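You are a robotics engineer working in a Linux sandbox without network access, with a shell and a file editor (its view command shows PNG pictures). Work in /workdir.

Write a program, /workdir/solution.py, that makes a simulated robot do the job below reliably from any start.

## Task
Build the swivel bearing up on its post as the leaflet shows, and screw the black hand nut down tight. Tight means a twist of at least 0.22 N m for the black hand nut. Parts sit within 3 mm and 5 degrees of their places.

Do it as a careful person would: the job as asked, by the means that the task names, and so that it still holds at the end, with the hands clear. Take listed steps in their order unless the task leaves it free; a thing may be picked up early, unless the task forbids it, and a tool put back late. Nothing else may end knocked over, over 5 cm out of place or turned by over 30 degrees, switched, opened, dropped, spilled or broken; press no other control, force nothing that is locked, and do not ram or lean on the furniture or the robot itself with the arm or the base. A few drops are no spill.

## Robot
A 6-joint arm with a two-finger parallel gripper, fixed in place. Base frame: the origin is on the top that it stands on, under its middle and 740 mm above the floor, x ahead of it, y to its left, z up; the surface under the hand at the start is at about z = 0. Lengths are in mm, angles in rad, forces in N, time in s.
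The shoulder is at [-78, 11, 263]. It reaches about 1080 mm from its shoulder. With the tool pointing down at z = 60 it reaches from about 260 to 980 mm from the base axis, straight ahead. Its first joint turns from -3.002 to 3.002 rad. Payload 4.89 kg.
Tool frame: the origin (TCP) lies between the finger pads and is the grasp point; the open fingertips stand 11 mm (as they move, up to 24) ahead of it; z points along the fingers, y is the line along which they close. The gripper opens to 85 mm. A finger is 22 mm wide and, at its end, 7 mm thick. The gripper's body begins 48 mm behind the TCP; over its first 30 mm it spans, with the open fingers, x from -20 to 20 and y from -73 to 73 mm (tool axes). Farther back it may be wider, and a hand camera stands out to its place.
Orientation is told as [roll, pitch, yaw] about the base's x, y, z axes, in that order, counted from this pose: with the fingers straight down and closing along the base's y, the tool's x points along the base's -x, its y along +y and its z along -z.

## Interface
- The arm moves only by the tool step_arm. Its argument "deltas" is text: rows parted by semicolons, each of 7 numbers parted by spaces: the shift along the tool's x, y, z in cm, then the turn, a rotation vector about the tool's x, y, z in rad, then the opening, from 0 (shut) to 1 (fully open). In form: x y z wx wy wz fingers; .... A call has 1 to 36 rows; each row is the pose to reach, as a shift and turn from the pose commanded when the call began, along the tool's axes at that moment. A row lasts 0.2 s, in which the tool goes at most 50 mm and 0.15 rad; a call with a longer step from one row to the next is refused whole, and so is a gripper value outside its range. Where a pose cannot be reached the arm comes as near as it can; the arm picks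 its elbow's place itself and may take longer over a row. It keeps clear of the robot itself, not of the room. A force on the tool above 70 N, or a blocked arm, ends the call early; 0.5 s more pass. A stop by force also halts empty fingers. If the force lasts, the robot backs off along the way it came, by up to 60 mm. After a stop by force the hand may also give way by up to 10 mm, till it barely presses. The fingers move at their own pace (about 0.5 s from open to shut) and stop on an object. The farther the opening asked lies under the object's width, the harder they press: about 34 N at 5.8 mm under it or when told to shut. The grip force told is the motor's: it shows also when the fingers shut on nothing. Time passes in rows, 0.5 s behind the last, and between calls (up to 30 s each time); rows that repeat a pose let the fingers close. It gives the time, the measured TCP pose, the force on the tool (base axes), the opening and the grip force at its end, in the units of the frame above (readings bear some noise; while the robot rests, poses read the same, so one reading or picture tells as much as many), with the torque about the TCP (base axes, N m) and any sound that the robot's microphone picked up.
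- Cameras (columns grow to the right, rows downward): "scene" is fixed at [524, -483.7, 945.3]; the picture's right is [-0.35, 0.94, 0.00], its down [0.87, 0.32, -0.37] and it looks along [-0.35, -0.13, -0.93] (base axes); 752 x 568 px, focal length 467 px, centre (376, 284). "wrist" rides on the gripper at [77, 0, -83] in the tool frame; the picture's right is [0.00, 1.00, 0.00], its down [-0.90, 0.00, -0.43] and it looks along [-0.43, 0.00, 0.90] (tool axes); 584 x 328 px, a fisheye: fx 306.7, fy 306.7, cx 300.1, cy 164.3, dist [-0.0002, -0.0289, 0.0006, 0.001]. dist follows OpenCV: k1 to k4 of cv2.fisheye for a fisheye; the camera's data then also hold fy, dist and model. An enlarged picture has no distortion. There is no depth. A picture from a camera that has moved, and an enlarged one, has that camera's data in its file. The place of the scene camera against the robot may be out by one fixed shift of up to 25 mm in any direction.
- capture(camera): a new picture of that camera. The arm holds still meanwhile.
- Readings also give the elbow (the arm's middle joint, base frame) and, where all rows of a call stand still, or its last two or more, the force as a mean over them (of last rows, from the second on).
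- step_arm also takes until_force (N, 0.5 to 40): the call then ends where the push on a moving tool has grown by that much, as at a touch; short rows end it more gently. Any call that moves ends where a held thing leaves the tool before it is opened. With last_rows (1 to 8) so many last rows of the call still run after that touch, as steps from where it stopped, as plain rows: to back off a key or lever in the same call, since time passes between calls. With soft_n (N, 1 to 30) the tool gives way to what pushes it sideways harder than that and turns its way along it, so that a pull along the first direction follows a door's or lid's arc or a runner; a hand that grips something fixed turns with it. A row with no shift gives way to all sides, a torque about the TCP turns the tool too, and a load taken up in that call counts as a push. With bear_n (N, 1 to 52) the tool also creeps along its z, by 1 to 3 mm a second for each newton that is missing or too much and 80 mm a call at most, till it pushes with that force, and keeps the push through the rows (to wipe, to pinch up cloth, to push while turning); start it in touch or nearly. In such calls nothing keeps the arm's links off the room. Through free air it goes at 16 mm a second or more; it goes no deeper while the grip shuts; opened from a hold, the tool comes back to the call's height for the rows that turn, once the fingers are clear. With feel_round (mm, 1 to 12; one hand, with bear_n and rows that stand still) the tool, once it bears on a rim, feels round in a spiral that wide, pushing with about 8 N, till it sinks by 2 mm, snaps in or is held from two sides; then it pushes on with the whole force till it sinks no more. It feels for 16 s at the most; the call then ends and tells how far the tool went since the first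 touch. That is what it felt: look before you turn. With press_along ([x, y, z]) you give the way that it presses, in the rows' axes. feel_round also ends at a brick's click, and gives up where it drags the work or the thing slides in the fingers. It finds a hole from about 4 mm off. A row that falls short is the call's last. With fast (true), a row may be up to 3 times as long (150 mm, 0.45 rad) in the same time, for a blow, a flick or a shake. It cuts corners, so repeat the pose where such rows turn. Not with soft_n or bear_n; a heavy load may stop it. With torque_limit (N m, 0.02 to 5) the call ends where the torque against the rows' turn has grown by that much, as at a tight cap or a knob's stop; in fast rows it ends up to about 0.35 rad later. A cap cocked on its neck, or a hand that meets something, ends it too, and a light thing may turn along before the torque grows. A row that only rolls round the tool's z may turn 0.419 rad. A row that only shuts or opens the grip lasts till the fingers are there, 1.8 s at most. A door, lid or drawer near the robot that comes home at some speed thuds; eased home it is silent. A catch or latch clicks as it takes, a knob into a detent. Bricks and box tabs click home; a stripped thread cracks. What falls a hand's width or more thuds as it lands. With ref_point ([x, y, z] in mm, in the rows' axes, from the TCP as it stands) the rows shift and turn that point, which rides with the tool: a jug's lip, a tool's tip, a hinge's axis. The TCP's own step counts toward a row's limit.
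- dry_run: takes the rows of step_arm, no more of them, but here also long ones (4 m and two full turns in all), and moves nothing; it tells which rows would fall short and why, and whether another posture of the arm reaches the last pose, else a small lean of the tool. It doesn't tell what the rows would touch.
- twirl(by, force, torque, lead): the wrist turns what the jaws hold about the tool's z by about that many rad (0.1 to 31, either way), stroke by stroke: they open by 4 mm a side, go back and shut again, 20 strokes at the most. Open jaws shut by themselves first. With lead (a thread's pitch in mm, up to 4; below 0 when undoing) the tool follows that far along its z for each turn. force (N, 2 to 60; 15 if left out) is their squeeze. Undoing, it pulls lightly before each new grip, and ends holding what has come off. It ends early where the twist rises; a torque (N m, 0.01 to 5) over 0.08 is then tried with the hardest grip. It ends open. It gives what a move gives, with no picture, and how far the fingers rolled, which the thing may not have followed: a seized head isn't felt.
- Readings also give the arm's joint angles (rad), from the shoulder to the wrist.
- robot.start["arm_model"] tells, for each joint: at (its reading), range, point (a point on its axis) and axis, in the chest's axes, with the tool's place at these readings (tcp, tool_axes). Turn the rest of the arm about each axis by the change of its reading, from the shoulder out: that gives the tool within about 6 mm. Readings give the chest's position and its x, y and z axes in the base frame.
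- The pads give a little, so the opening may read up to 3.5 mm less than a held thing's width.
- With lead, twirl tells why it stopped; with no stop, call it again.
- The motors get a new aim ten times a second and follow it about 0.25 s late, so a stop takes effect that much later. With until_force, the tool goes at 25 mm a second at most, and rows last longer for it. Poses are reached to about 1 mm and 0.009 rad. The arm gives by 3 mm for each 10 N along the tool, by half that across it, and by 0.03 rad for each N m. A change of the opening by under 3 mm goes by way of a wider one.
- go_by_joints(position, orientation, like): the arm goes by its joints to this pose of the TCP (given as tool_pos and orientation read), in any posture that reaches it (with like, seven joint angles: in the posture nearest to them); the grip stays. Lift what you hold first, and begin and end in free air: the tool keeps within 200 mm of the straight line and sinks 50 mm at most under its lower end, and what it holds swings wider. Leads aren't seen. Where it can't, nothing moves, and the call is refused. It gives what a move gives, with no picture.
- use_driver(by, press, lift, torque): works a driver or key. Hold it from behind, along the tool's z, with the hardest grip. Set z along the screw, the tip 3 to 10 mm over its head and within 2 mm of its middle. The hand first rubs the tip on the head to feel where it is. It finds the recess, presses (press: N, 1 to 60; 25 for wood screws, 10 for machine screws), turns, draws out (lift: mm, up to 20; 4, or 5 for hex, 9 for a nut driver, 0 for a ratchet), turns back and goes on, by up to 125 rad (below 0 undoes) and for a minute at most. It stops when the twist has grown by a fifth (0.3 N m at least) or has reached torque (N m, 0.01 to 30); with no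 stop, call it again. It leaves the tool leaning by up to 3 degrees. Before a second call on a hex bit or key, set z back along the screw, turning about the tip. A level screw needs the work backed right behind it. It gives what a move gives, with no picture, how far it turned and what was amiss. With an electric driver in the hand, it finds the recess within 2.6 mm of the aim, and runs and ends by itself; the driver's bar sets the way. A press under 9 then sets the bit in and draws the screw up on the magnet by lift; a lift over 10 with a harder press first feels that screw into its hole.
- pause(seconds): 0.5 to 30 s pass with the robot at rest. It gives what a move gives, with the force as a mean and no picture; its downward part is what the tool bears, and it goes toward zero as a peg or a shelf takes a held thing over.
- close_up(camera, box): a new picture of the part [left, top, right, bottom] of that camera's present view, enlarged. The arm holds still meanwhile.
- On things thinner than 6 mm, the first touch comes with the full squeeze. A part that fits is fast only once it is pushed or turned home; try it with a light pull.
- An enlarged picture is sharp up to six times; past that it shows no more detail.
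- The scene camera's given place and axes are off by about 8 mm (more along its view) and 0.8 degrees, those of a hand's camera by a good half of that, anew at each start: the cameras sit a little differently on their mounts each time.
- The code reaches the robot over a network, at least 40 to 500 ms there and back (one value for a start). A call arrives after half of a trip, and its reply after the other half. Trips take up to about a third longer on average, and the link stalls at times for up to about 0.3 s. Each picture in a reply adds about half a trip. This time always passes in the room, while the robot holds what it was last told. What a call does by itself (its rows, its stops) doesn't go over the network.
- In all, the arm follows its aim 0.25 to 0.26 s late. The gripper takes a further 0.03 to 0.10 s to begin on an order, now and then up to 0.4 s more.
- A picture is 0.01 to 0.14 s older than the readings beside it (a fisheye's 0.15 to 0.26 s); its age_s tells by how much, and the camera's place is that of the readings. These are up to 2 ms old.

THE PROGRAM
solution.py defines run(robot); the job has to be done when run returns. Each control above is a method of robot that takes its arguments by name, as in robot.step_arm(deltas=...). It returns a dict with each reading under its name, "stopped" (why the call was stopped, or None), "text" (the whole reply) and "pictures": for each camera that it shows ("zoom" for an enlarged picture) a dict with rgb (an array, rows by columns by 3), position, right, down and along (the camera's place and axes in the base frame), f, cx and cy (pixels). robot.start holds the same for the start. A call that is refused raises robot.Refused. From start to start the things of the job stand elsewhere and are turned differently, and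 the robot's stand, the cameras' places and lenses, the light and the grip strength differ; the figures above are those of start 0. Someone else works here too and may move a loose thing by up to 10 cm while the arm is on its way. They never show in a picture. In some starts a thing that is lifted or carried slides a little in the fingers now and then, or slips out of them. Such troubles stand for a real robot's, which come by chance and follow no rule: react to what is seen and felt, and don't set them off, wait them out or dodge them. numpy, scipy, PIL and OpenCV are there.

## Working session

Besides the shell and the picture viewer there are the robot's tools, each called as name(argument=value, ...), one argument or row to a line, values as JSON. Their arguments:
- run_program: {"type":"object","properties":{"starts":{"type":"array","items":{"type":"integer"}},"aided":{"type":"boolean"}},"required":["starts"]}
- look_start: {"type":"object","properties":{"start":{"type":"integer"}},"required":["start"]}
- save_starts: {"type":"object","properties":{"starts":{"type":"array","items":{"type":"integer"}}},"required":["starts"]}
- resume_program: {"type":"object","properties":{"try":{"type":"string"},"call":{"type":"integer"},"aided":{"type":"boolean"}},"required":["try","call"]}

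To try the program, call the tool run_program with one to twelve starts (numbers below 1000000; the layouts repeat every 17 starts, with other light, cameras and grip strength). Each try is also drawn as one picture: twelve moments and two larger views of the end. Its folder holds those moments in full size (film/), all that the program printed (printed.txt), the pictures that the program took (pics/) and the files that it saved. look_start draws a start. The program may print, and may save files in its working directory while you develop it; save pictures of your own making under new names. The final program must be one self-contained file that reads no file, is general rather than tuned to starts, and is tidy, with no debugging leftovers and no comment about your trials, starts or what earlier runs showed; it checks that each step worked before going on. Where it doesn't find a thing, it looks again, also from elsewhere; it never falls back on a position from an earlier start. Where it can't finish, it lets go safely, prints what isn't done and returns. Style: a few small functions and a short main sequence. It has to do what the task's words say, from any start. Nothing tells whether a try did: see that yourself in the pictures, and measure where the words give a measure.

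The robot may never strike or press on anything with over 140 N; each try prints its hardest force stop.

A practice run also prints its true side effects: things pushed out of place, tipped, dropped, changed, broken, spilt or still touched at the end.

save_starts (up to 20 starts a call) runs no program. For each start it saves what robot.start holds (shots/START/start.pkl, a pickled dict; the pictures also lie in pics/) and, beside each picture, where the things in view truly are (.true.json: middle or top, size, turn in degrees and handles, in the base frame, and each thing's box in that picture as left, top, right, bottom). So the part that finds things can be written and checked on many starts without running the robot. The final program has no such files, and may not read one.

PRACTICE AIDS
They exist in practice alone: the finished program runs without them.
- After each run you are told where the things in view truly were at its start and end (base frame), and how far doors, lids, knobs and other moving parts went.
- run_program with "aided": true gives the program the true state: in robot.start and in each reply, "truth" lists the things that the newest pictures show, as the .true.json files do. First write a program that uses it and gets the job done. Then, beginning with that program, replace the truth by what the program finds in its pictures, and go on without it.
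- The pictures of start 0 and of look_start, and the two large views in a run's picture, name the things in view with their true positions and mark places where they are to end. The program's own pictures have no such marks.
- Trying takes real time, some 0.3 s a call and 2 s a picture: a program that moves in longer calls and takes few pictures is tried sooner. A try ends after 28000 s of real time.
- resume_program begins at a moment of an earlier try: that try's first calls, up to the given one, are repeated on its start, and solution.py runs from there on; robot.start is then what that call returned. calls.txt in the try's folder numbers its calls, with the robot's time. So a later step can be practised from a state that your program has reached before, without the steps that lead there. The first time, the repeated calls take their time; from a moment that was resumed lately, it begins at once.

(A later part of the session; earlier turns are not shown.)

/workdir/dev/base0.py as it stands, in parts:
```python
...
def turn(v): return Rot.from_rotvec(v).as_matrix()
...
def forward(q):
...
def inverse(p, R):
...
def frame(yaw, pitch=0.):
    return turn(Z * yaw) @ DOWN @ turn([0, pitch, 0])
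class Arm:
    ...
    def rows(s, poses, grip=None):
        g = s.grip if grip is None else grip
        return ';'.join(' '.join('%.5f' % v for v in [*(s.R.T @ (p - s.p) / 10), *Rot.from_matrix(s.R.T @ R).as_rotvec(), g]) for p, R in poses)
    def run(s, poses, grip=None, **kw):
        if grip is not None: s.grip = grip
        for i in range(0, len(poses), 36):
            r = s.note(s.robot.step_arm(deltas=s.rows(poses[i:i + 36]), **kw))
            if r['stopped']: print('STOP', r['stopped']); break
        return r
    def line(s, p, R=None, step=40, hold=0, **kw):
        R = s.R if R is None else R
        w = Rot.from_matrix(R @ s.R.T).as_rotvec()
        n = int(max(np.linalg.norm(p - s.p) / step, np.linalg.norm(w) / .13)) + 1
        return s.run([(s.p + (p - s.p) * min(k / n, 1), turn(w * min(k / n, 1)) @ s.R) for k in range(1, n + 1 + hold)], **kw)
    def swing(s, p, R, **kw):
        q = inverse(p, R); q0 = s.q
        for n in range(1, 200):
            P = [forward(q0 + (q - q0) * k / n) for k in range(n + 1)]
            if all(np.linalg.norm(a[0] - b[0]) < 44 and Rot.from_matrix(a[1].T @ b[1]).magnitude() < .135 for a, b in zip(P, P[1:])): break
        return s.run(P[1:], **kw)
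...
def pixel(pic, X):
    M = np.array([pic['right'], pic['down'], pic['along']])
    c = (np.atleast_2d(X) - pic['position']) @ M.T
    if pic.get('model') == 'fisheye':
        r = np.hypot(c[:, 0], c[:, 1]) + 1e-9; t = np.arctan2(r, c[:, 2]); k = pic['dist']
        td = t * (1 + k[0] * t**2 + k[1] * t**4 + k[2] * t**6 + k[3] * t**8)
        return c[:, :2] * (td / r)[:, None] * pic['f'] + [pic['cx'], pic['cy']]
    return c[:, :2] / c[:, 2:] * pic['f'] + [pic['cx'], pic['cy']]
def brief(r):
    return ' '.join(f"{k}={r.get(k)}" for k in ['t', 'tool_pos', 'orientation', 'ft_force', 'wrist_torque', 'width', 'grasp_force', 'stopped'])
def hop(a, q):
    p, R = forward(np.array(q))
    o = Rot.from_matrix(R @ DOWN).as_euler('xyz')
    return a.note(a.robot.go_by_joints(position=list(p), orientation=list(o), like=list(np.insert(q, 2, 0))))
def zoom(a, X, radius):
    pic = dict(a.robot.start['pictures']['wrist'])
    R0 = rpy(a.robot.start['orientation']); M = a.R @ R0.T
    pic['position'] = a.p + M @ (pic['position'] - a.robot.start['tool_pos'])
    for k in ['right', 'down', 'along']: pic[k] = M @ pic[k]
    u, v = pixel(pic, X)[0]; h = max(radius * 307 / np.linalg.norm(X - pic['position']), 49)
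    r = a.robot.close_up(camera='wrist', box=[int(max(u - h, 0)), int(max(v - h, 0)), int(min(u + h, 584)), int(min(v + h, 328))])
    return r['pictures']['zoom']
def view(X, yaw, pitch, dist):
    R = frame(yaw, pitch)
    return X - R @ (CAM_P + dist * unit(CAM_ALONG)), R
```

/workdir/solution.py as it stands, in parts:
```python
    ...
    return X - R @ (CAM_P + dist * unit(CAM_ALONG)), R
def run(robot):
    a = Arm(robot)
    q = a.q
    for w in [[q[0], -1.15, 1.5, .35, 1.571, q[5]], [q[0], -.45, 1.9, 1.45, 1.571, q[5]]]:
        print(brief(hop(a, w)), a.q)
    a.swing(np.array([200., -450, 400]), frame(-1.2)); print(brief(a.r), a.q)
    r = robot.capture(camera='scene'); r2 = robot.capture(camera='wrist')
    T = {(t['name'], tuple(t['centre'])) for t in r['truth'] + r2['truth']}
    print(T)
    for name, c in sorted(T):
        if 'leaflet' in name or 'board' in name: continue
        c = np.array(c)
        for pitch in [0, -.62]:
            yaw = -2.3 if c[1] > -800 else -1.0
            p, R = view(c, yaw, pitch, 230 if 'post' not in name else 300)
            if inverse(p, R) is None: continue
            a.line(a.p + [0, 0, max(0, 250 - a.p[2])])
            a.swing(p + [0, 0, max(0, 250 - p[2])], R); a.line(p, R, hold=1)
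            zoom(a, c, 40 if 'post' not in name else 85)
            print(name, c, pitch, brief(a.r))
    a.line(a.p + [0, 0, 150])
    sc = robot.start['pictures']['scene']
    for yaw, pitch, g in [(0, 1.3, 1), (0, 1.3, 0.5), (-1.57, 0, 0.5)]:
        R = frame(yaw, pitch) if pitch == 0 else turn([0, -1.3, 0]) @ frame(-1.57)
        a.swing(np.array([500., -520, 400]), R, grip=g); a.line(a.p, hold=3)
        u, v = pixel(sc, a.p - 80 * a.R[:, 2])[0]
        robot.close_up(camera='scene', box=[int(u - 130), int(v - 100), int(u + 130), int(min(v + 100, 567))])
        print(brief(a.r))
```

```bash
cd /workdir/dev; python3 - <<'E'
s=open('base0.py').read()
s=s.replace("""    def swing(s, p, R, **kw):
        q = inverse(p, R); q0 = s.q
""","""    def swing(s, p, R, **kw):
        return s.joints(inverse(p, R), **kw)
    def joints(s, q, **kw):
        q = np.array(q); q0 = s.q
""")
open('base0.py','w').write(s)
t=open('../solution.py').read()
t=t[t.index('def run(robot):'):].replace("print(brief(hop(a, w)), a.q)","print(brief(a.joints(w)), a.q, w)").replace("    a.swing(np.array([200., -450, 400])","    if abs(a.q - w).max() > .1: return\n    a.swing(np.array([200., -450, 400])")
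open('../solution.py','w').write(s+t)
E
```

```text
(no output)
```

run_program(
  starts=[0],
  aided=true,
)

```text
start 0: the program ran to its end; ended at 3 s after 2 calls; force stops 0; side effects: none; picture: runs/006_start0/film.png
truly, at the start (base frame, mm): steel bearing race middle [95.0, -598.0, 15.0], turned 144.0 degrees; brass ball cage middle [285.0, -576.0, 16.0], turned 73.0 degrees; steel bearing race middle [389.0, -608.0, 11.0], turned 161.0 degrees; brown swivel hub middle [186.0, -857.0, 22.0], turned 135.0 degrees; blue upper bush middle [-70.0, -480.0, 23.0], turned -63.0 degrees; wide top washer middle [244.0, -732.0, 22.0], turned -45.0 degrees; black hand nut middle [35.0, -562.0, 19.0], turned 118.0 degrees; swivel leaflet middle [-128.0, -673.0, 133.0], turned 130.0 degrees; swivel post middle [149.0, -516.0, 79.0], turned 135.0 degrees
truly, at the end (base frame, mm): steel bearing race middle [95.0, -598.0, 15.0], turned 144.0 degrees; brass ball cage middle [285.0, -576.0, 16.0], turned 73.0 degrees; steel bearing race middle [389.0, -608.0, 11.0], turned 161.0 degrees; white lower bush middle [-136.0, -436.0, 21.0], turned 5.0 degrees; brown swivel hub middle [186.0, -857.0, 22.0], turned 135.0 degrees; blue upper bush middle [-70.0, -480.0, 23.0], turned -63.0 degrees; wide top washer middle [244.0, -732.0, 22.0], turned -45.0 degrees; black hand nut middle [35.0, -562.0, 19.0], turned 118.0 degrees
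t=1.5 tool_pos=[-94.6, -274.9, 478.6] orientation=[-0.003, 0.0, 0.0] ft_force=[-1.0, -0.4, -0.4] wrist_torque=[0.02, 0.01, 0.01] width=85.2 grasp_force=0.1 stopped=None [ 1.497 -1.412  1.501  0.086  1.571  1.496] [np.float64(1.494), -1.15, 1.5, 0.35, 1.571, np.float64(1.492)]
t=2.6 tool_pos=[-94.6, -275.3, 478.3] orientation=[0.0, 0.0, 0.0] ft_force=[-0.8, -0.5, -0.3] wrist_torque=[-0.02, -0.01, -0.03] width=85.2 grasp_force=0.1 stopped=None [ 1.497 -1.414  1.499  0.086  1.571  1.496] [np.float64(1.494), -0.45, 1.9, 1.45, 1.571, np.float64(1.492)]
```

```bash
cd /workdir/dev; cat > rect.py <<'E'
from base0 import *
import sys
out=[]
for s in [0,4,5,10,14,2]:
    d=pickle.load(open(f'../shots/{s}/start.pkl','rb')); pic=d['pictures']['scene']
    xs,ys=np.meshgrid(np.arange(-250,250.),np.arange(250,-250.,-1))
    uv=pixel(pic,np.stack([xs.ravel(),ys.ravel(),xs.ravel()*0+100],1)).reshape(500,500,2).astype('f4')
    im=cv2.remap(pic['rgb'][:,:,::-1],uv[...,0],uv[...,1],1)
    im=(255*(im/255.)**.6).astype('u1')
    for k in range(0,500,50):
        cv2.line(im,(k,0),(k,499),(0,255,255) if k==250 else (0,120,0)); cv2.line(im,(0,k),(499,k),(0,255,255) if k==250 else (0,120,0))
    out.append(im)
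cv2.imwrite('../pics/rect.png',np.vstack([np.hstack(out[:3]),np.hstack(out[3:])]))
E
python3 rect.py; cat ../runs/006_start0/calls.txt; ls ../runs/006_start0/film
```

```text
1 1.5 s step_arm
2 2.6 s step_arm
00_0s.png
01_0s.png
02_0s.png
03_0s.png
04_0s.png
05_0s.png
06_3s.png
07_3s.png
08_3s.png
09_3s.png
10_3s.png
11_3s.png
```

View /workdir/pics/rect.png

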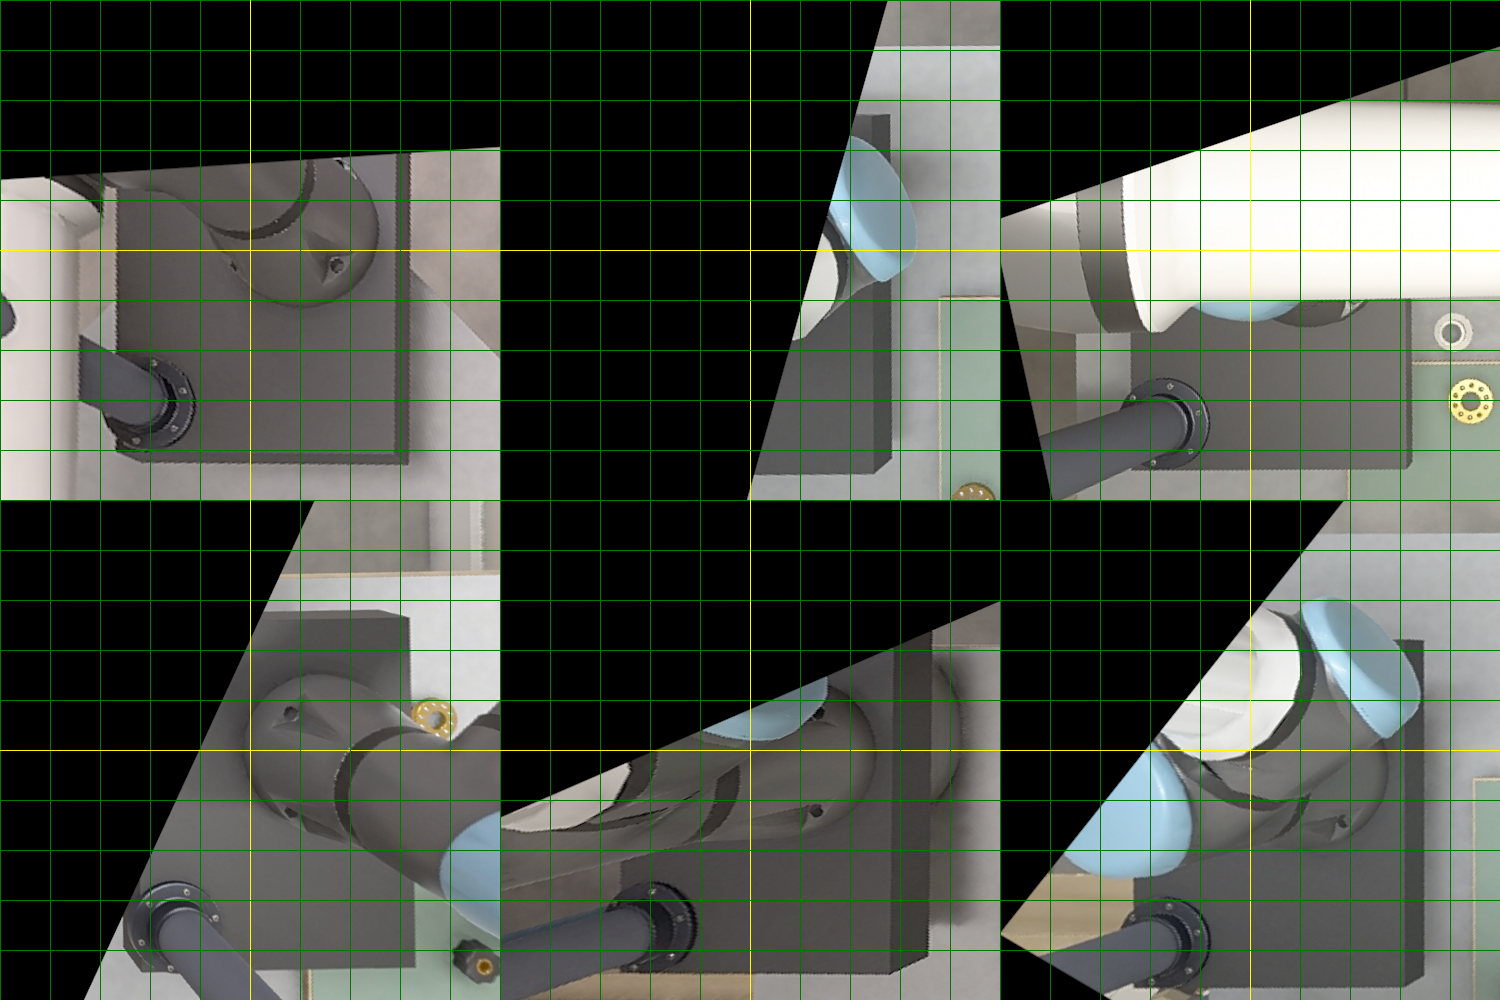

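```bash
cd /workdir/dev; cat >> base0.py <<'E'
def jpath(q0, q, mm=44, rad=.135):
    q0 = np.array(q0); q = np.array(q)
    for n in range(1, 200):
        P = [forward(q0 + (q - q0) * k / n) for k in range(n + 1)]
        if all(np.linalg.norm(a[0] - b[0]) < mm and Rot.from_matrix(a[1].T @ b[1]).magnitude() < rad for a, b in zip(P, P[1:])): return P[1:]
def dry(a, P):
    try: return a.robot.dry_run(deltas=a.rows(P))['text']
    except a.robot.Refused as e: return 'REFUSED %s' % e
E
cat base0.py > ../solution.py; cat >> ../solution.py <<'E'
np.set_printoptions(precision=3, suppress=True)
def run(robot):
    a = Arm(robot)
    q = a.q
    if q[1] < -1:
        P = jpath(q, [q[0], -1.15, 1.5, .35, 1.571, q[5]]); print(dry(a, P))
        for q0 in [2.9, 2.2, 0.3]:
            w1 = [q[0], -1.45, 1.5, .05, 1.571, q[5]]; w2 = [q0, -1.45, 1.5, .05, 1.571, q[5]]; w3 = [q0, -.45, 1.9, 1.45, 1.571, q[5]]
            P = [jpath(q, w1), jpath(w1, w2, 70, .3), jpath(w2, w3, 60, .3)]
            print(q0, [len(x) for x in P], dry(a, sum(P, [])))
        return
    for X, yaw in [([-136, -436], -2.3), ([-70, -480], -2.1), ([35, -562], -1.9), ([-300, -300], -2.8)]:
        qa = inverse(np.array([*X, 300.]), frame(yaw)); qb = inverse(np.array([*X, 30.]), frame(yaw))
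        P = [jpath(q, qa, 60, .3), jpath(qa, qb, 60, .3)]
        print(X, qb, [len(x) for x in P], dry(a, sum(P, [])))
    for X in [[185, -89], [205, -162], [191, -146], [245, -18], [184, -220], [157, -239], [134, -268]]:
        for pitch in [0, .25, .45, .65, .85]:
            yaw = np.arctan2(X[1], X[0] - 60)
            R = frame(yaw, pitch); p = np.array([*X, 30.])
            qa = inverse(p - 150 * R[:, 2], R); qb = inverse(p, R)
            if qa is None or qb is None: print(X, pitch, 'no ik'); continue
            P = [jpath(q, qa, 60, .3), jpath(qa, qb, 40, .3)]
            print(X, pitch, qb, [len(x) for x in P], dry(a, sum(P, []))[:260])
E
```

```text
(no output)
```

run_program(
  starts=[0,17],
  aided=true,
)

```text
start 0: the program ran to its end; ended at 2 s after 4 calls; force stops 0; side effects: none; picture: runs/007_start0/film.png
truly, at the start (base frame, mm): steel bearing race middle [95.0, -598.0, 15.0], turned 144.0 degrees; brass ball cage middle [285.0, -576.0, 16.0], turned 73.0 degrees; steel bearing race middle [389.0, -608.0, 11.0], turned 161.0 degrees; brown swivel hub middle [186.0, -857.0, 22.0], turned 135.0 degrees; blue upper bush middle [-70.0, -480.0, 23.0], turned -63.0 degrees; wide top washer middle [244.0, -732.0, 22.0], turned -45.0 degrees; black hand nut middle [35.0, -562.0, 19.0], turned 118.0 degrees; swivel leaflet middle [-128.0, -673.0, 133.0], turned 130.0 degrees; swivel post middle [149.0, -516.0, 79.0], turned 135.0 degrees
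truly, at the end (base frame, mm): steel bearing race middle [95.0, -598.0, 15.0], turned 144.0 degrees; brass ball cage middle [285.0, -576.0, 16.0], turned 73.0 degrees; steel bearing race middle [389.0, -608.0, 11.0], turned 161.0 degrees; brown swivel hub middle [186.0, -857.0, 22.0], turned 135.0 degrees; blue upper bush middle [-70.0, -480.0, 23.0], turned -63.0 degrees; wide top washer middle [244.0, -732.0, 22.0], turned -45.0 degrees; black hand nut middle [35.0, -562.0, 19.0], turned 118.0 degrees; swivel leaflet middle [-128.0, -673.0, 133.0], turned 130.0 degrees; swivel post middle [149.0, -516.0, 79.0], turned 135.0 degrees
would fall short: row 4, 5, 6, 7 (row 4: the arm would meet the robot's body; short by 26.0 mm and 0.0 rad; no clear posture reaches the last pose from here)
2.9 [3, 7, 12] would fall short: row 17, 18, 19, 20, 21, 22 (row 17: the arm would meet the robot's body; short by 11.0 mm and 0.0 rad; another posture of the arm reaches the last pose)
2.2 [3, 4, 12] would fall short: row 11, 12, 13, 14, 15, 16, 17, 18, 19 (row 11: the arm would meet the robot's body; short by 26.0 mm and 0.0 rad; another posture of the arm reaches the last pose)
0.3 [3, 6, 12] every row is in reach

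start 17: the program ran to its end; ended at 2 s after 37 calls; force stops 0; side effects: none; picture: runs/007_start17/film.png
truly, at the start (base frame, mm): steel bearing race middle [95.0, -598.0, 15.0], turned 144.0 degrees; brass ball cage middle [285.0, -576.0, 16.0], turned 73.0 degrees; steel bearing race middle [389.0, -608.0, 11.0], turned 161.0 degrees; white lower bush middle [-136.0, -436.0, 21.0], turned 5.0 degrees; brown swivel hub middle [186.0, -857.0, 22.0], turned 135.0 degrees; blue upper bush middle [-70.0, -480.0, 23.0], turned -63.0 degrees; wide top washer middle [244.0, -732.0, 22.0], turned -45.0 degrees; black hand nut middle [35.0, -562.0, 19.0], turned 118.0 degrees; swivel post middle [149.0, -516.0, 79.0], turned 135.0 degrees; swivel job board middle [124.0, -541.0, 13.0], turned 135.0 degrees
truly, at the end (base frame, mm): steel bearing race middle [95.0, -598.0, 15.0], turned 144.0 degrees; brass ball cage middle [285.0, -576.0, 16.0], turned 73.0 degrees; steel bearing race middle [389.0, -608.0, 11.0], turned 161.0 degrees; white lower bush middle [-136.0, -436.0, 21.0], turned 5.0 degrees; brown swivel hub middle [186.0, -857.0, 22.0], turned 135.0 degrees; blue upper bush middle [-70.0, -480.0, 23.0], turned -63.0 degrees; wide top washer middle [244.0, -732.0, 22.0], turned -45.0 degrees; black hand nut middle [35.0, -562.0, 19.0], turned 118.0 degrees; swivel post middle [149.0, -516.0, 79.0], turned 135.0 degrees; swivel job board middle [124.0, -541.0, 13.0], turned 135.0 degrees
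the base axes)
[191, -146] 0.85 [-1.202  0.464  2.433  2.081  1.84  -0.245] [5, 4] every row is in reach
[245, -18] 0 no ik
[245, -18] 0.25 [-0.674  0.226  2.882  2.898  1.706 -0.562] [8, 5] would fall short: row 12, 13 (row 12: the arm would meet the robot's body; short by 21.0 mm and 0.0 rad; another posture of the arm reaches the last pose)
[245, -18] 0.45 [-0.575  0.252  2.734  2.581  1.772 -0.437] [8, 5] every row is in reach
[245, -18] 0.65 [-0.512  0.341  2.595  2.329  1.817 -0.337] [9, 5] every row is in reach
[245, -18] 0.85 [-0.47   0.455  2.463  2.104  1.848 -0.253] [9, 5] every row is in reach
[184, -220] 0 [-1.617  0.346  2.872  3.218  1.571 -0.559] [5, 5] would fall short: row 8, 9, 10 (row 8: the arm would meet the robot's body; short by 5.0 mm and 0.0 rad; another posture of the arm reaches the last pose)
[184, -220] 0.25 [-1.501  0.271  2.688  2.733  1.677 -0.431] [4, 5] every row is in reach
[184, -220] 0.45 [-1.441  0.322  2.546  2.447  1.734 -0.349] [4, 5] every row is in reach
[184, -220] 0.65 [-1.4    0.411  2.407  2.197  1.775 -0.277] [5, 5] every row is in reach
[184, -220] 0.85 [-1.371  0.521  2.272  1.968  1.805 -0.211] [5, 4] every row is in reach
[157, -239] 0 [-1.732  0.342  2.856  3.198  1.571 -0.546] [5, 5] would fall short: row 9, 10 (row 9: the arm would meet the robot's body; short by 20.0 mm and 0.0 rad; no clear posture reaches the last pose from here; it does with the tool turned by [0.105, 0.244, 0.0] rad about the base axes)
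[157, -239] 0.25 [-1.621  0.277  2.673  2.722  1.675 -0.423] [5, 5] every row is in reach
[157, -239] 0.45 [-1.563  0.328  2.531  2.437  1.732 -0.343] [5, 5] every row is in reach
[157, -239] 0.65 [-1.523  0.418  2.392  2.187  1.773 -0.273] [5, 5] every row is in reach
[157, -239] 0.85 [-1.495  0.527  2.257  1.958  1.802 -0.208] [6, 4] every row is in reach
[134, -268] 0 [-1.804  0.338  2.797  3.134  1.571 -0.503] [5, 5] would fall short: row 10 (row 10: the arm would meet the robot's body; short by 8.0 mm and 0.0 rad; no clear posture reaches the last pose from here; it does with the tool turned by [-0.07, 0.244, 0.0] rad about the base axes)
[134, -268] 0.25 [-1.709  0.298  2.617  2.685  1.669 -0.396] [5, 5] every row is in reach
[134, -268] 0.45 [-1.659  0.352  2.475  2.402  1.723 -0.324] [5, 5] every row is in reach
[134, -268] 0.65 [-1.623  0.441  2.335  2.151  1.763 -0.259] [5, 4] every row is in reach
[134, -268] 0.85 [-1.597  0.55   2.199  1.92   1.792 -0.198] [6, 4] every row is in reach
```

```bash
cd /workdir; cat runs/007*/printed.txt runs/008*/printed.txt | cut -c1-420; ls runs
```

```text
would fall short: row 4, 5, 6, 7 (row 4: the arm would meet the robot's body; short by 26.0 mm and 0.0 rad; no clear posture reaches the last pose from here)
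2.9 [3, 7, 12] would fall short: row 17, 18, 19, 20, 21, 22 (row 17: the arm would meet the robot's body; short by 11.0 mm and 0.0 rad; another posture of the arm reaches the last pose)
2.2 [3, 4, 12] would fall short: row 11, 12, 13, 14, 15, 16, 17, 18, 19 (row 11: the arm would meet the robot's body; short by 26.0 mm and 0.0 rad; another posture of the arm reaches the last pose)
0.3 [3, 6, 12] every row is in reach
[-136, -436] [-2.277  0.511  2.235  2.746  1.571  0.023] [9, 5] would fall short: row 7, 8, 9, 10, 11, 12, 13, 14 (row 7: the arm would meet the robot's body; short by 23.0 mm and 0.105 rad; no clear posture reaches the last pose from here)
[-70, -480] [-2.108  0.534  2.18   2.714  1.571 -0.008] [8, 5] would fall short: row 8, 9, 10, 11, 12, 13 (row 8: the arm would meet the robot's body; short by 52.0 mm and 0.279 rad; no clear posture reaches the last pose from here; it does with the tool turned by [0.262, 0.454, 0.0] rad about the base axes)
[35, -562] [-1.856  0.619  1.988  2.607  1.571  0.044] [7, 5] every row is in reach
[-300, -300] [-2.737  0.5    2.262  2.762  1.571  0.063] [12, 6] would fall short: row 7, 8, 9, 10, 11, 12, 13, 14, 15, 16, 17, 18 (row 7: the arm would meet the robot's body; short by 57.0 mm and 0.227 rad; no clear posture reaches the last pose from here; it does with the tool turned by [-0.105, -0.244, 0.0] rad about the base axes)
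[185, -89] 0 no ik
[185, -89] 0.25 [-1.298  0.259  2.987  3.05   1.727 -0.664] [6, 6] would fall short: row 9, 10, 11, 12 (row 9: the arm would meet the robot's body; short by 21.0 mm and 0.0 rad; no clear posture reaches the last pose from here; it does with the tool turned by [-0.07, 0.506, 0.087] rad about the base axes)
[185, -89] 0.45 [-1.163  0.23   2.83   2.668  1.798 -0.499] [6, 5] would fall short: row 11 (row 11: the arm would meet the robot's body; short by 20.0 mm and 0.0 rad; no clear posture reaches the last pose from here; it does with the tool turned by [-0.035, 0.244, 0.087] rad about the base axes)
[185, -89] 0.65 [-1.082  0.315  2.689  2.406  1.845 -0.378] [6, 5] every row is in reach
[185, -89] 0.85 [-1.03   0.431  2.555  2.18   1.876 -0.28 ] [6, 5] every row is in reach
[205, -162] 0 [-1.505  0.429  2.985  3.414  1.571 -0.664] [6, 6] would fall short: row 8, 9, 10, 11, 12 (row 8: the arm would meet the robot's body; short by 27.0 mm and 0.0 rad; no clear posture reaches the last pose from here; it does with the tool turned by [-0.349, 0.384, 0.0] rad about the base axes)
[205, -162] 0.25 [-1.345  0.24   2.789  2.809  1.691 -0.491] [5, 5] would fall short: row 10 (row 10: the arm would meet the robot's body; short by 10.0 mm and 0.0 rad; no clear posture reaches the last pose from here; it does with the tool turned by [-0.175, 0.192, 0.07] rad about the base axes)
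[205, -162] 0.45 [-1.269  0.283  2.644  2.513  1.752 -0.39 ] [5, 5] every row is in reach
[205, -162] 0.65 [-1.218  0.372  2.506  2.263  1.796 -0.305] [5, 5] every row is in reach
[205, -162] 0.85 [-1.183  0.484  2.373  2.037  1.826 -0.231] [5, 4] every row is in reach
[191, -146] 0 [-1.592  0.674  3.07   3.743  1.571 -0.752] [6, 7] would fall short: row 7, 8, 9, 10, 11, 12, 13 (row 7: the arm would meet the robot's body; short by 23.0 mm and 0.0 rad; no clear posture reaches the last pose from here; it does with the tool turned by [0.035, 0.524, 0.0] rad about the base axes)
[191, -146] 0.25 [-1.39   0.228  2.851  2.865  1.701 -0.537] [5, 5] would fall short: row 9, 10 (row 9: the arm would meet the robot's body; short by 20.0 mm and 0.0 rad; no clear posture reaches the last pose from here; it does with the tool turned by [0.035, 0.506, 0.087] rad about the base axes)
[191, -146] 0.45 [-1.3    0.261  2.705  2.558  1.765 -0.42 ] [5, 5] would fall short: row 9, 10 (row 9: the arm would meet the robot's body; short by 3.0 mm and 0.0 rad; no clear posture reaches the last pose from here; it does with the tool turned by [-0.157, 0.175, 0.122] rad about the base axes)
[191, -146] 0.65 [-1.241  0.351  2.566  2.306  1.81  -0.326] [5, 5] would fall short: row 10 (row 10: the arm would meet the robot's body; short by 15.0 mm and 0.0 rad; no clear posture reaches the last pose from here; it does with the tool turned by [-0.14, 0.157, 0.157] rad about the base axes)
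[191, -146] 0.85 [-1.202  0.464  2.433  2.081  1.84  -0.245] [5, 4] every row is in reach
[245, -18] 0 no ik
[245, -18] 0.25 [-0.674  0.226  2.882  2.898  1.706 -0.562] [8, 5] would fall short: row 12, 13 (row 12: the arm would meet the robot's body; short by 21.0 mm and 0.0 rad; another posture of the arm reaches the last pose)
[245, -18] 0.45 [-0.575  0.252  2.734  2.581  1.772 -0.437] [8, 5] every row is in reach
[245, -18] 0.65 [-0.512  0.341  2.595  2.329  1.817 -0.337] [9, 5] every row is in reach
[245, -18] 0.85 [-0.47   0.455  2.463  2.104  1.848 -0.253] [9, 5] every row is in reach
[184, -220] 0 [-1.617  0.346  2.872  3.218  1.571 -0.559] [5, 5] would fall short: row 8, 9, 10 (row 8: the arm would meet the robot's body; short by 5.0 mm and 0.0 rad; another posture of the arm reaches the last pose)
[184, -220] 0.25 [-1.501  0.271  2.688  2.733  1.677 -0.431] [4, 5] every row is in reach
[184, -220] 0.45 [-1.441  0.322  2.546  2.447  1.734 -0.349] [4, 5] every row is in reach
[184, -220] 0.65 [-1.4    0.411  2.407  2.197  1.775 -0.277] [5, 5] every row is in reach
[184, -220] 0.85 [-1.371  0.521  2.272  1.968  1.805 -0.211] [5, 4] every row is in reach
[157, -239] 0 [-1.732  0.342  2.856  3.198  1.571 -0.546] [5, 5] would fall short: row 9, 10 (row 9: the arm would meet the robot's body; short by 20.0 mm and 0.0 rad; no clear posture reaches the last pose from here; it does with the tool turned by [0.105, 0.244, 0.0] rad about the base axes)
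[157, -239] 0.25 [-1.621  0.277  2.673  2.722  1.675 -0.423] [5, 5] every row is in reach
[157, -239] 0.45 [-1.563  0.328  2.531  2.437  1.732 -0.343] [5, 5] every row is in reach
[157, -239] 0.65 [-1.523  0.418  2.392  2.187  1.773 -0.273] [5, 5] every row is in reach
[157, -239] 0.85 [-1.495  0.527  2.257  1.958  1.802 -0.208] [6, 4] every row is in reach
[134, -268] 0 [-1.804  0.338  2.797  3.134  1.571 -0.503] [5, 5] would fall short: row 10 (row 10: the arm would meet the robot's body; short by 8.0 mm and 0.0 rad; no clear posture reaches the last pose from here; it does with the tool turned by [-0.07, 0.244, 0.0] rad about the base axes)
[134, -268] 0.25 [-1.709  0.298  2.617  2.685  1.669 -0.396] [5, 5] every row is in reach
[134, -268] 0.45 [-1.659  0.352  2.475  2.402  1.723 -0.324] [5, 5] every row is in reach
[134, -268] 0.65 [-1.623  0.441  2.335  2.151  1.763 -0.259] [5, 4] every row is in reach
[134, -268] 0.85 [-1.597  0.55   2.199  1.92   1.792 -0.198] [6, 4] every row is in reach
002_start0
004_start0
005_start0
006_start0
007_start0
007_start17cat: 'runs/008*/printed.txt': No such file or directory
```

```bash
cd /workdir/dev; python3 - <<'E'
from base0 import *
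out=[]
for s in [17,34,51,68]:
    d=pickle.load(open(f'../shots/{s}/start.pkl','rb')); pic=d['pictures']['scene']
    im=pic['rgb'][:,:,::-1].copy(); print(pic['position'])
    for x in range(-800,1,200):
        for y in range(-800,401,200):
            u,v=pixel(pic,np.array([x,y,0.]))[0]
            if 0<u<752 and 0<v<568: cv2.circle(im,(int(u),int(v)),2,(0,0,255),-1); cv2.putText(im,f'{x//100},{y//100}',(int(u)+3,int(v)),0,.4,(0,255,255),1)
    out.append(im)
cv2.imwrite('../pics/rect.png',np.vstack([np.hstack(out[:2]),np.hstack(out[2:])]))
E
```

```text
[ 395.1 -475.7  990.4]
[  47.1 -640.4  678.5]
[ 670.4 -598.6  851.3]
[ 705.4 -535.9  832.4]
```

View /workdir/pics/rect.png

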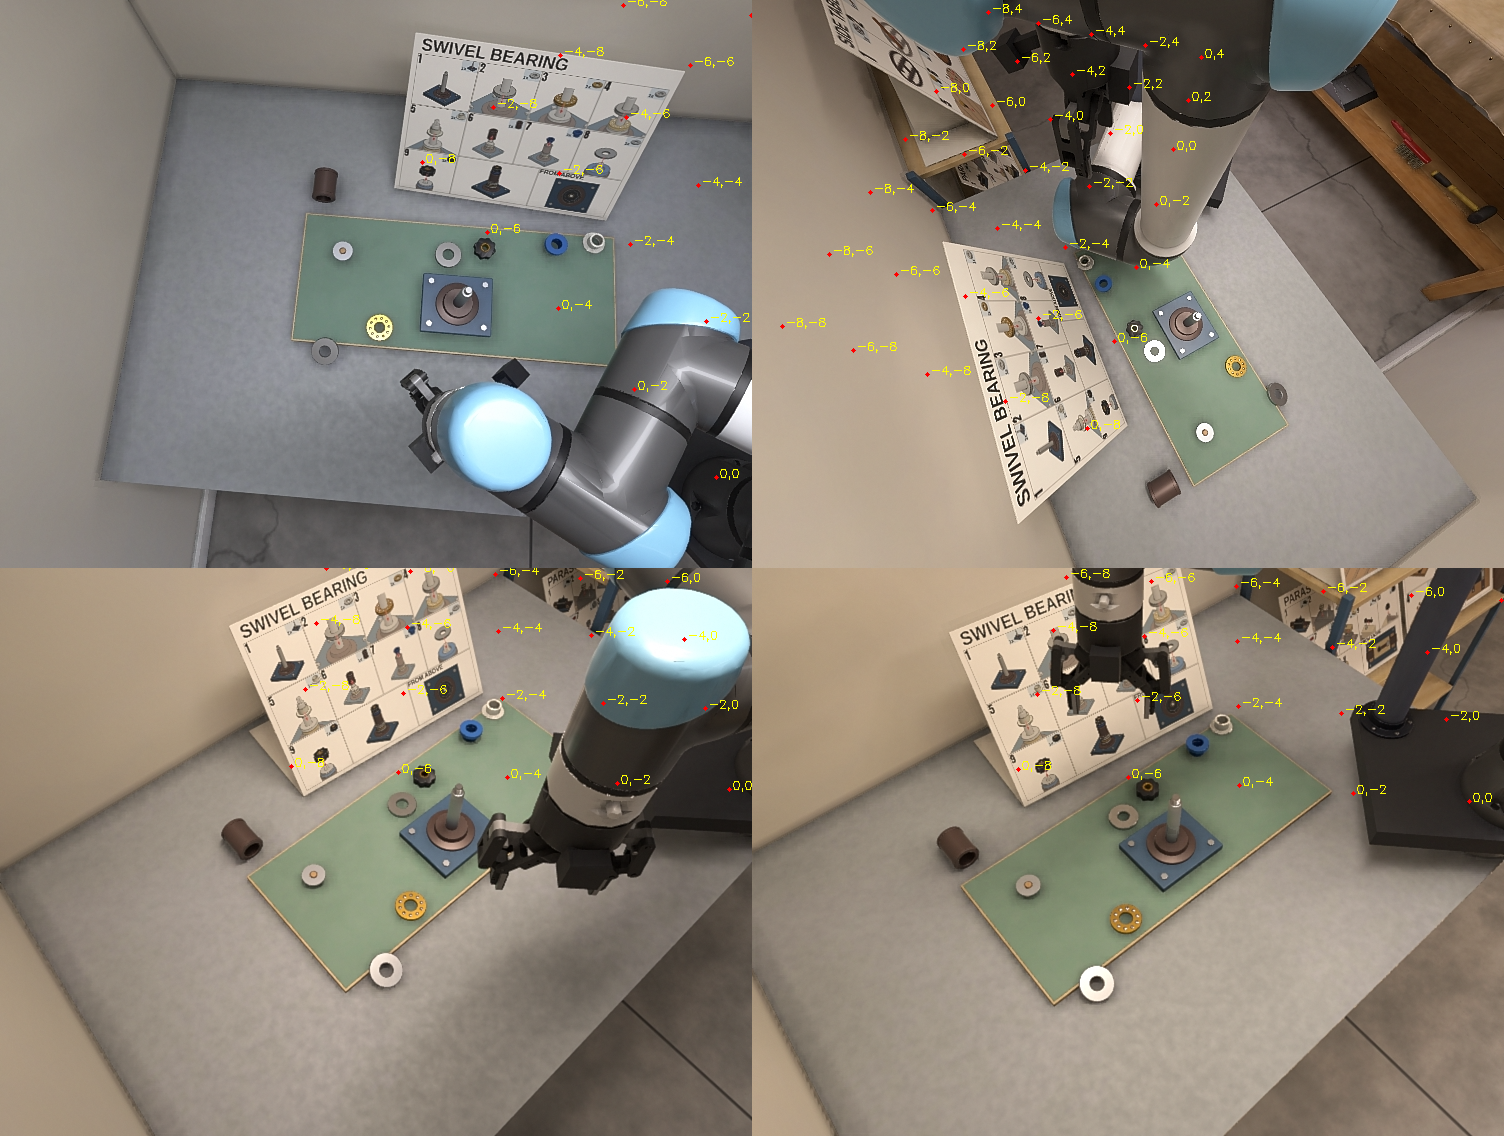

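```bash
cd /workdir/dev; cat base0.py > ../solution.py; cat >> ../solution.py <<'E'
np.set_printoptions(precision=3, suppress=True)
def run(robot):
    a = Arm(robot)
    q = a.q
    for w in [[q[0], -1.1, .95, -.15, 1.571, q[5]], [.45, -1.1, .95, -.15, 1.571, q[5]], [.45, -.45, 1.9, 1.45, 1.571, 0]]:
        a.joints(w); print(a.q, np.array(w))
    if abs(a.q - w).max() > .1: return
    a.swing(np.array([200., -450, 400]), frame(-1.2)); print(brief(a.r), a.q)
    r = robot.capture(camera='scene'); r2 = robot.capture(camera='wrist')
    T = {(t['name'], tuple(t['centre'])) for t in r['truth'] + r2['truth']}
    for name, c in sorted(T):
        if 'leaflet' in name or 'board' in name: continue
        c = np.array(c)
        for pitch in [0, -.62]:
            yaw = -2.3 if c[1] > -800 else -1.0
            if c[0] < 0: yaw = -3.1 if c[0] < -100 or pitch else -2.8
            if c[0] < 0 and pitch == 0: pitch = -.3
            p, R = view(c, yaw, pitch, 230 if 'post' not in name else 300)
            if c[0] < 0: p, R = view(c, yaw, pitch, 330)
            if inverse(p, R) is None: continue
            a.line(a.p + [0, 0, max(0, 250 - a.p[2])])
            a.swing(p + [0, 0, max(0, 250 - p[2])], R); a.line(p, R, hold=1)
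            zoom(a, c, 40 if 'post' not in name else 85)
            print(name, c, pitch, (a.p - p).round(1))
    a.line(a.p + [0, 0, 150])
    sc = robot.start['pictures']['scene']
    for yaw, pitch, g in [(0, 1.3, 1), (0, 1.3, 0.5), (-1.57, 1.3, 0.5)]:
        R = turn([0, -1.3, 0]) @ frame(yaw)
        a.swing(np.array([500., -520, 400]), R, grip=g); a.line(a.p, hold=3)
        u, v = pixel(sc, a.p - 80 * a.R[:, 2])[0]
        robot.close_up(camera='scene', box=[int(u - 130), int(v - 100), int(u + 130), int(min(v + 100, 567))])
        print(brief(a.r))
E
```

```text
(no output)
```

run_program(
  starts=[0],
  aided=true,
)

```text
start 0: the program ran to its end; ended at 7 s after 3 calls; force stops 0; side effects: none; picture: runs/008_start0/film.png
truly, at the start (base frame, mm): steel bearing race middle [95.0, -598.0, 15.0], turned 144.0 degrees; brass ball cage middle [285.0, -576.0, 16.0], turned 73.0 degrees; steel bearing race middle [389.0, -608.0, 11.0], turned 161.0 degrees; brown swivel hub middle [186.0, -857.0, 22.0], turned 135.0 degrees; blue upper bush middle [-70.0, -480.0, 23.0], turned -63.0 degrees; wide top washer middle [244.0, -732.0, 22.0], turned -45.0 degrees; black hand nut middle [35.0, -562.0, 19.0], turned 118.0 degrees; swivel leaflet middle [-128.0, -673.0, 133.0], turned 130.0 degrees; swivel post middle [149.0, -516.0, 79.0], turned 135.0 degrees
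truly, at the end (base frame, mm): steel bearing race middle [95.0, -598.0, 15.0], turned 144.0 degrees; brass ball cage middle [285.0, -576.0, 16.0], turned 73.0 degrees; steel bearing race middle [389.0, -608.0, 11.0], turned 161.0 degrees; white lower bush middle [-136.0, -436.0, 21.0], turned 5.0 degrees; brown swivel hub middle [186.0, -857.0, 22.0], turned 135.0 degrees; blue upper bush middle [-70.0, -480.0, 23.0], turned -63.0 degrees; wide top washer middle [244.0, -732.0, 22.0], turned -45.0 degrees; black hand nut middle [35.0, -562.0, 19.0], turned 118.0 degrees
[ 1.503 -1.1    0.953 -0.145  1.571  1.503] [ 1.494 -1.1    0.95  -0.15   1.571  1.492]
[ 0.44  -1.096  0.93  -0.164  1.573  1.478] [ 0.45  -1.1    0.95  -0.15   1.571  1.492]
[ 0.485 -0.894  1.234  0.333  1.574  1.082] [ 0.45  -0.45   1.9    1.45   1.571  0.   ]
```

```bash
cd /workdir/dev; python3 - <<'E'
t=open('../solution.py').read()
t=t.replace(""", [.45, -.45, 1.9, 1.45, 1.571, 0]]:
        a.joints(w); print(a.q, np.array(w))
""","""]:
        a.joints(w); print(a.q, np.array(w))
    for w in [[.45, -.75, 1.2, .45, 1.571, 1.], [.45, -.45, 1.9, 1.45, 1.571, 0]][1:]:
        try: print(hop(a, w)['text'])
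        except robot.Refused as e:
            print(e); print(a.joints(w)['text'])
""")
open('../solution.py','w').write(t)
E
```

```text
(no output)
```

run_program(
  starts=[0],
  aided=true,
)

```text
start 0: the program ran to its end; ended at 137 s after 88 calls; force stops 0; side effects: none; picture: runs/009_start0/film.png
truly, at the start (base frame, mm): steel bearing race middle [95.0, -598.0, 15.0], turned 144.0 degrees; brass ball cage middle [285.0, -576.0, 16.0], turned 73.0 degrees; steel bearing race middle [389.0, -608.0, 11.0], turned 161.0 degrees; brown swivel hub middle [186.0, -857.0, 22.0], turned 135.0 degrees; blue upper bush middle [-70.0, -480.0, 23.0], turned -63.0 degrees; wide top washer middle [244.0, -732.0, 22.0], turned -45.0 degrees; black hand nut middle [35.0, -562.0, 19.0], turned 118.0 degrees; swivel leaflet middle [-128.0, -673.0, 133.0], turned 130.0 degrees; swivel post middle [149.0, -516.0, 79.0], turned 135.0 degrees
truly, at the end (base frame, mm): brass ball cage middle [285.0, -576.0, 16.0], turned 73.0 degrees; steel bearing race middle [389.0, -608.0, 11.0], turned 161.0 degrees; brown swivel hub middle [186.0, -857.0, 22.0], turned 135.0 degrees; blue upper bush middle [-70.0, -480.0, 23.0], turned -63.0 degrees; wide top washer middle [244.0, -732.0, 22.0], turned -45.0 degrees
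[ 1.503 -1.1    0.951 -0.147  1.571  1.501] [ 1.494 -1.1    0.95  -0.15   1.571  1.492]
[ 0.44  -1.098  0.93  -0.164  1.573  1.478] [ 0.45  -1.1    0.95  -0.15   1.571  1.492]
t: 7.5
tool_pos: [276.1, 252.8, 450.3]
orientation: [-0.001, 0.003, 0.45]
ft_force: [0.2, 0.7, -0.4]
wrist_torque: [-0.02, -0.02, 0.03]
width: 85.2
grasp_force: 0.1
joint angles: [0.45, -0.447, 0.0, 1.899, 1.449, 1.573, 0.0]
elbow: [-108.8, -74.3, 645.4]
chest position: [-0.0, -0.0, 262.9]
chest axes: [[1.0, 0.0, 0.0], [0.0, 1.0, 0.0], [0.0, 0.0, 1.0]]
t=13.0 tool_pos=[196.8, -451.1, 395.5] orientation=[0.009, 0.003, -1.202] ft_force=[0.1, -0.3, 0.1] wrist_torque=[0.01, -0.01, 0.03] width=85.2 grasp_force=0.0 stopped=None [-1.567 -0.084  1.778  1.688  1.564 -0.365]
black hand nut [  35. -562.   19.] 0 [ 2.3  0.3 -1.2]
black hand nut [  35. -562.   19.] -0.62 [-2.3 -2.5 18.8]
blue upper bush [ -70. -480.   23.] -0.3 [-2.2 -0.4 -0.7]
blue upper bush [ -70. -480.   23.] -0.62 [0.8 2.8 0.9]
brass ball cage [ 285. -576.   16.] 0 [-1.2  1.1  3.4]
brass ball cage [ 285. -576.   16.] -0.62 [ 0.8 -0.9  3.6]
brown swivel hub [ 186. -857.   22.] 0 [ 0.5 -1.   0.4]
brown swivel hub [ 186. -857.   22.] -0.62 [ 1.8 -1.2  1. ]
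steel bearing race [  95. -598.   15.] 0 [ 0.8  1.2 -2.8]
steel bearing race [  95. -598.   15.] -0.62 [2.8 2.2 2.6]
steel bearing race [ 389. -608.   11.] 0 [0.7 0.1 0.7]
steel bearing race [ 389. -608.   11.] -0.62 [1.5 1.6 1. ]
swivel post [ 149. -516.   79.] 0 [-0.   0.2 -0.8]
swivel post [ 149. -516.   79.] -0.62 [ 0.1 -1.4  0.6]
white lower bush [-136. -436.   21.] -0.3 [ 1.8  0.6 -0.2]
white lower bush [-136. -436.   21.] -0.62 [-1.7  1.7 -0.8]
wide top washer [ 244. -732.   22.] 0 [-1.7  1.4 -1.2]
wide top washer [ 244. -732.   22.] -0.62 [ 3.9 -1.1 -1. ]
t=126.9 tool_pos=[498.8, -517.8, 400.6] orientation=[0.007, -1.302, -0.011] ft_force=[0.2, 0.2, 0.3] wrist_torque=[-0.01, 0.0, -0.02] width=85.4 grasp_force=0.0 stopped=None
t=130.6 tool_pos=[500.2, -519.1, 399.8] orientation=[0.004, -1.304, 0.004] ft_force=[0.5, 0.0, 0.4] wrist_torque=[-0.02, 0.0, 0.0] width=42.2 grasp_force=0.0 stopped=None
t=136.0 tool_pos=[499.1, -519.3, 399.4] orientation=[1.299, -0.007, -1.573] ft_force=[-0.2, -0.4, -0.1] wrist_torque=[-0.02, 0.01, 0.02] width=42.0 grasp_force=0.2 stopped=None
```

```bash
cd /workdir/dev; cat > mont.py <<'E'
import cv2, numpy as np, sys, glob
def mont(files, out, cols=3, size=500, gamma=1):
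    ims=[]
    for f in files:
        im=cv2.imread(f) if isinstance(f,str) else f; k=size/max(im.shape[:2]); im=cv2.resize(im,None,fx=k,fy=k,interpolation=cv2.INTER_AREA if k<1 else cv2.INTER_CUBIC)
        if gamma!=1: im=(255*(im/255.)**gamma).astype('u1')
        if isinstance(f,str): cv2.putText(im,f.split('/')[-1][:3],(4,16),0,.5,(0,0,255),1)
        ims.append(im)
    h=max(i.shape[0] for i in ims)
    ims=[np.pad(i,((0,h-i.shape[0]),(0,size-i.shape[1]),(0,0))) for i in ims]
    while len(ims)%cols: ims.append(np.zeros_like(ims[0]))
    cv2.imwrite(out,np.vstack([np.hstack(ims[i:i+cols]) for i in range(0,len(ims),cols)]))
if __name__=='__main__':
    mont(sys.argv[4:],sys.argv[1],int(sys.argv[2]),int(sys.argv[3]))
E
python3 - <<'E'
from mont import *
f=sorted(glob.glob('../runs/009_start0/pics/*zoom.png')); print(len(f))
mont(f[:9],'../pics/a.png',3,500,.75); mont(f[9:18],'../pics/b.png',3,500,.75); mont(f[18:],'../pics/c.png',2,752,.6)
E
```

```text
21
```

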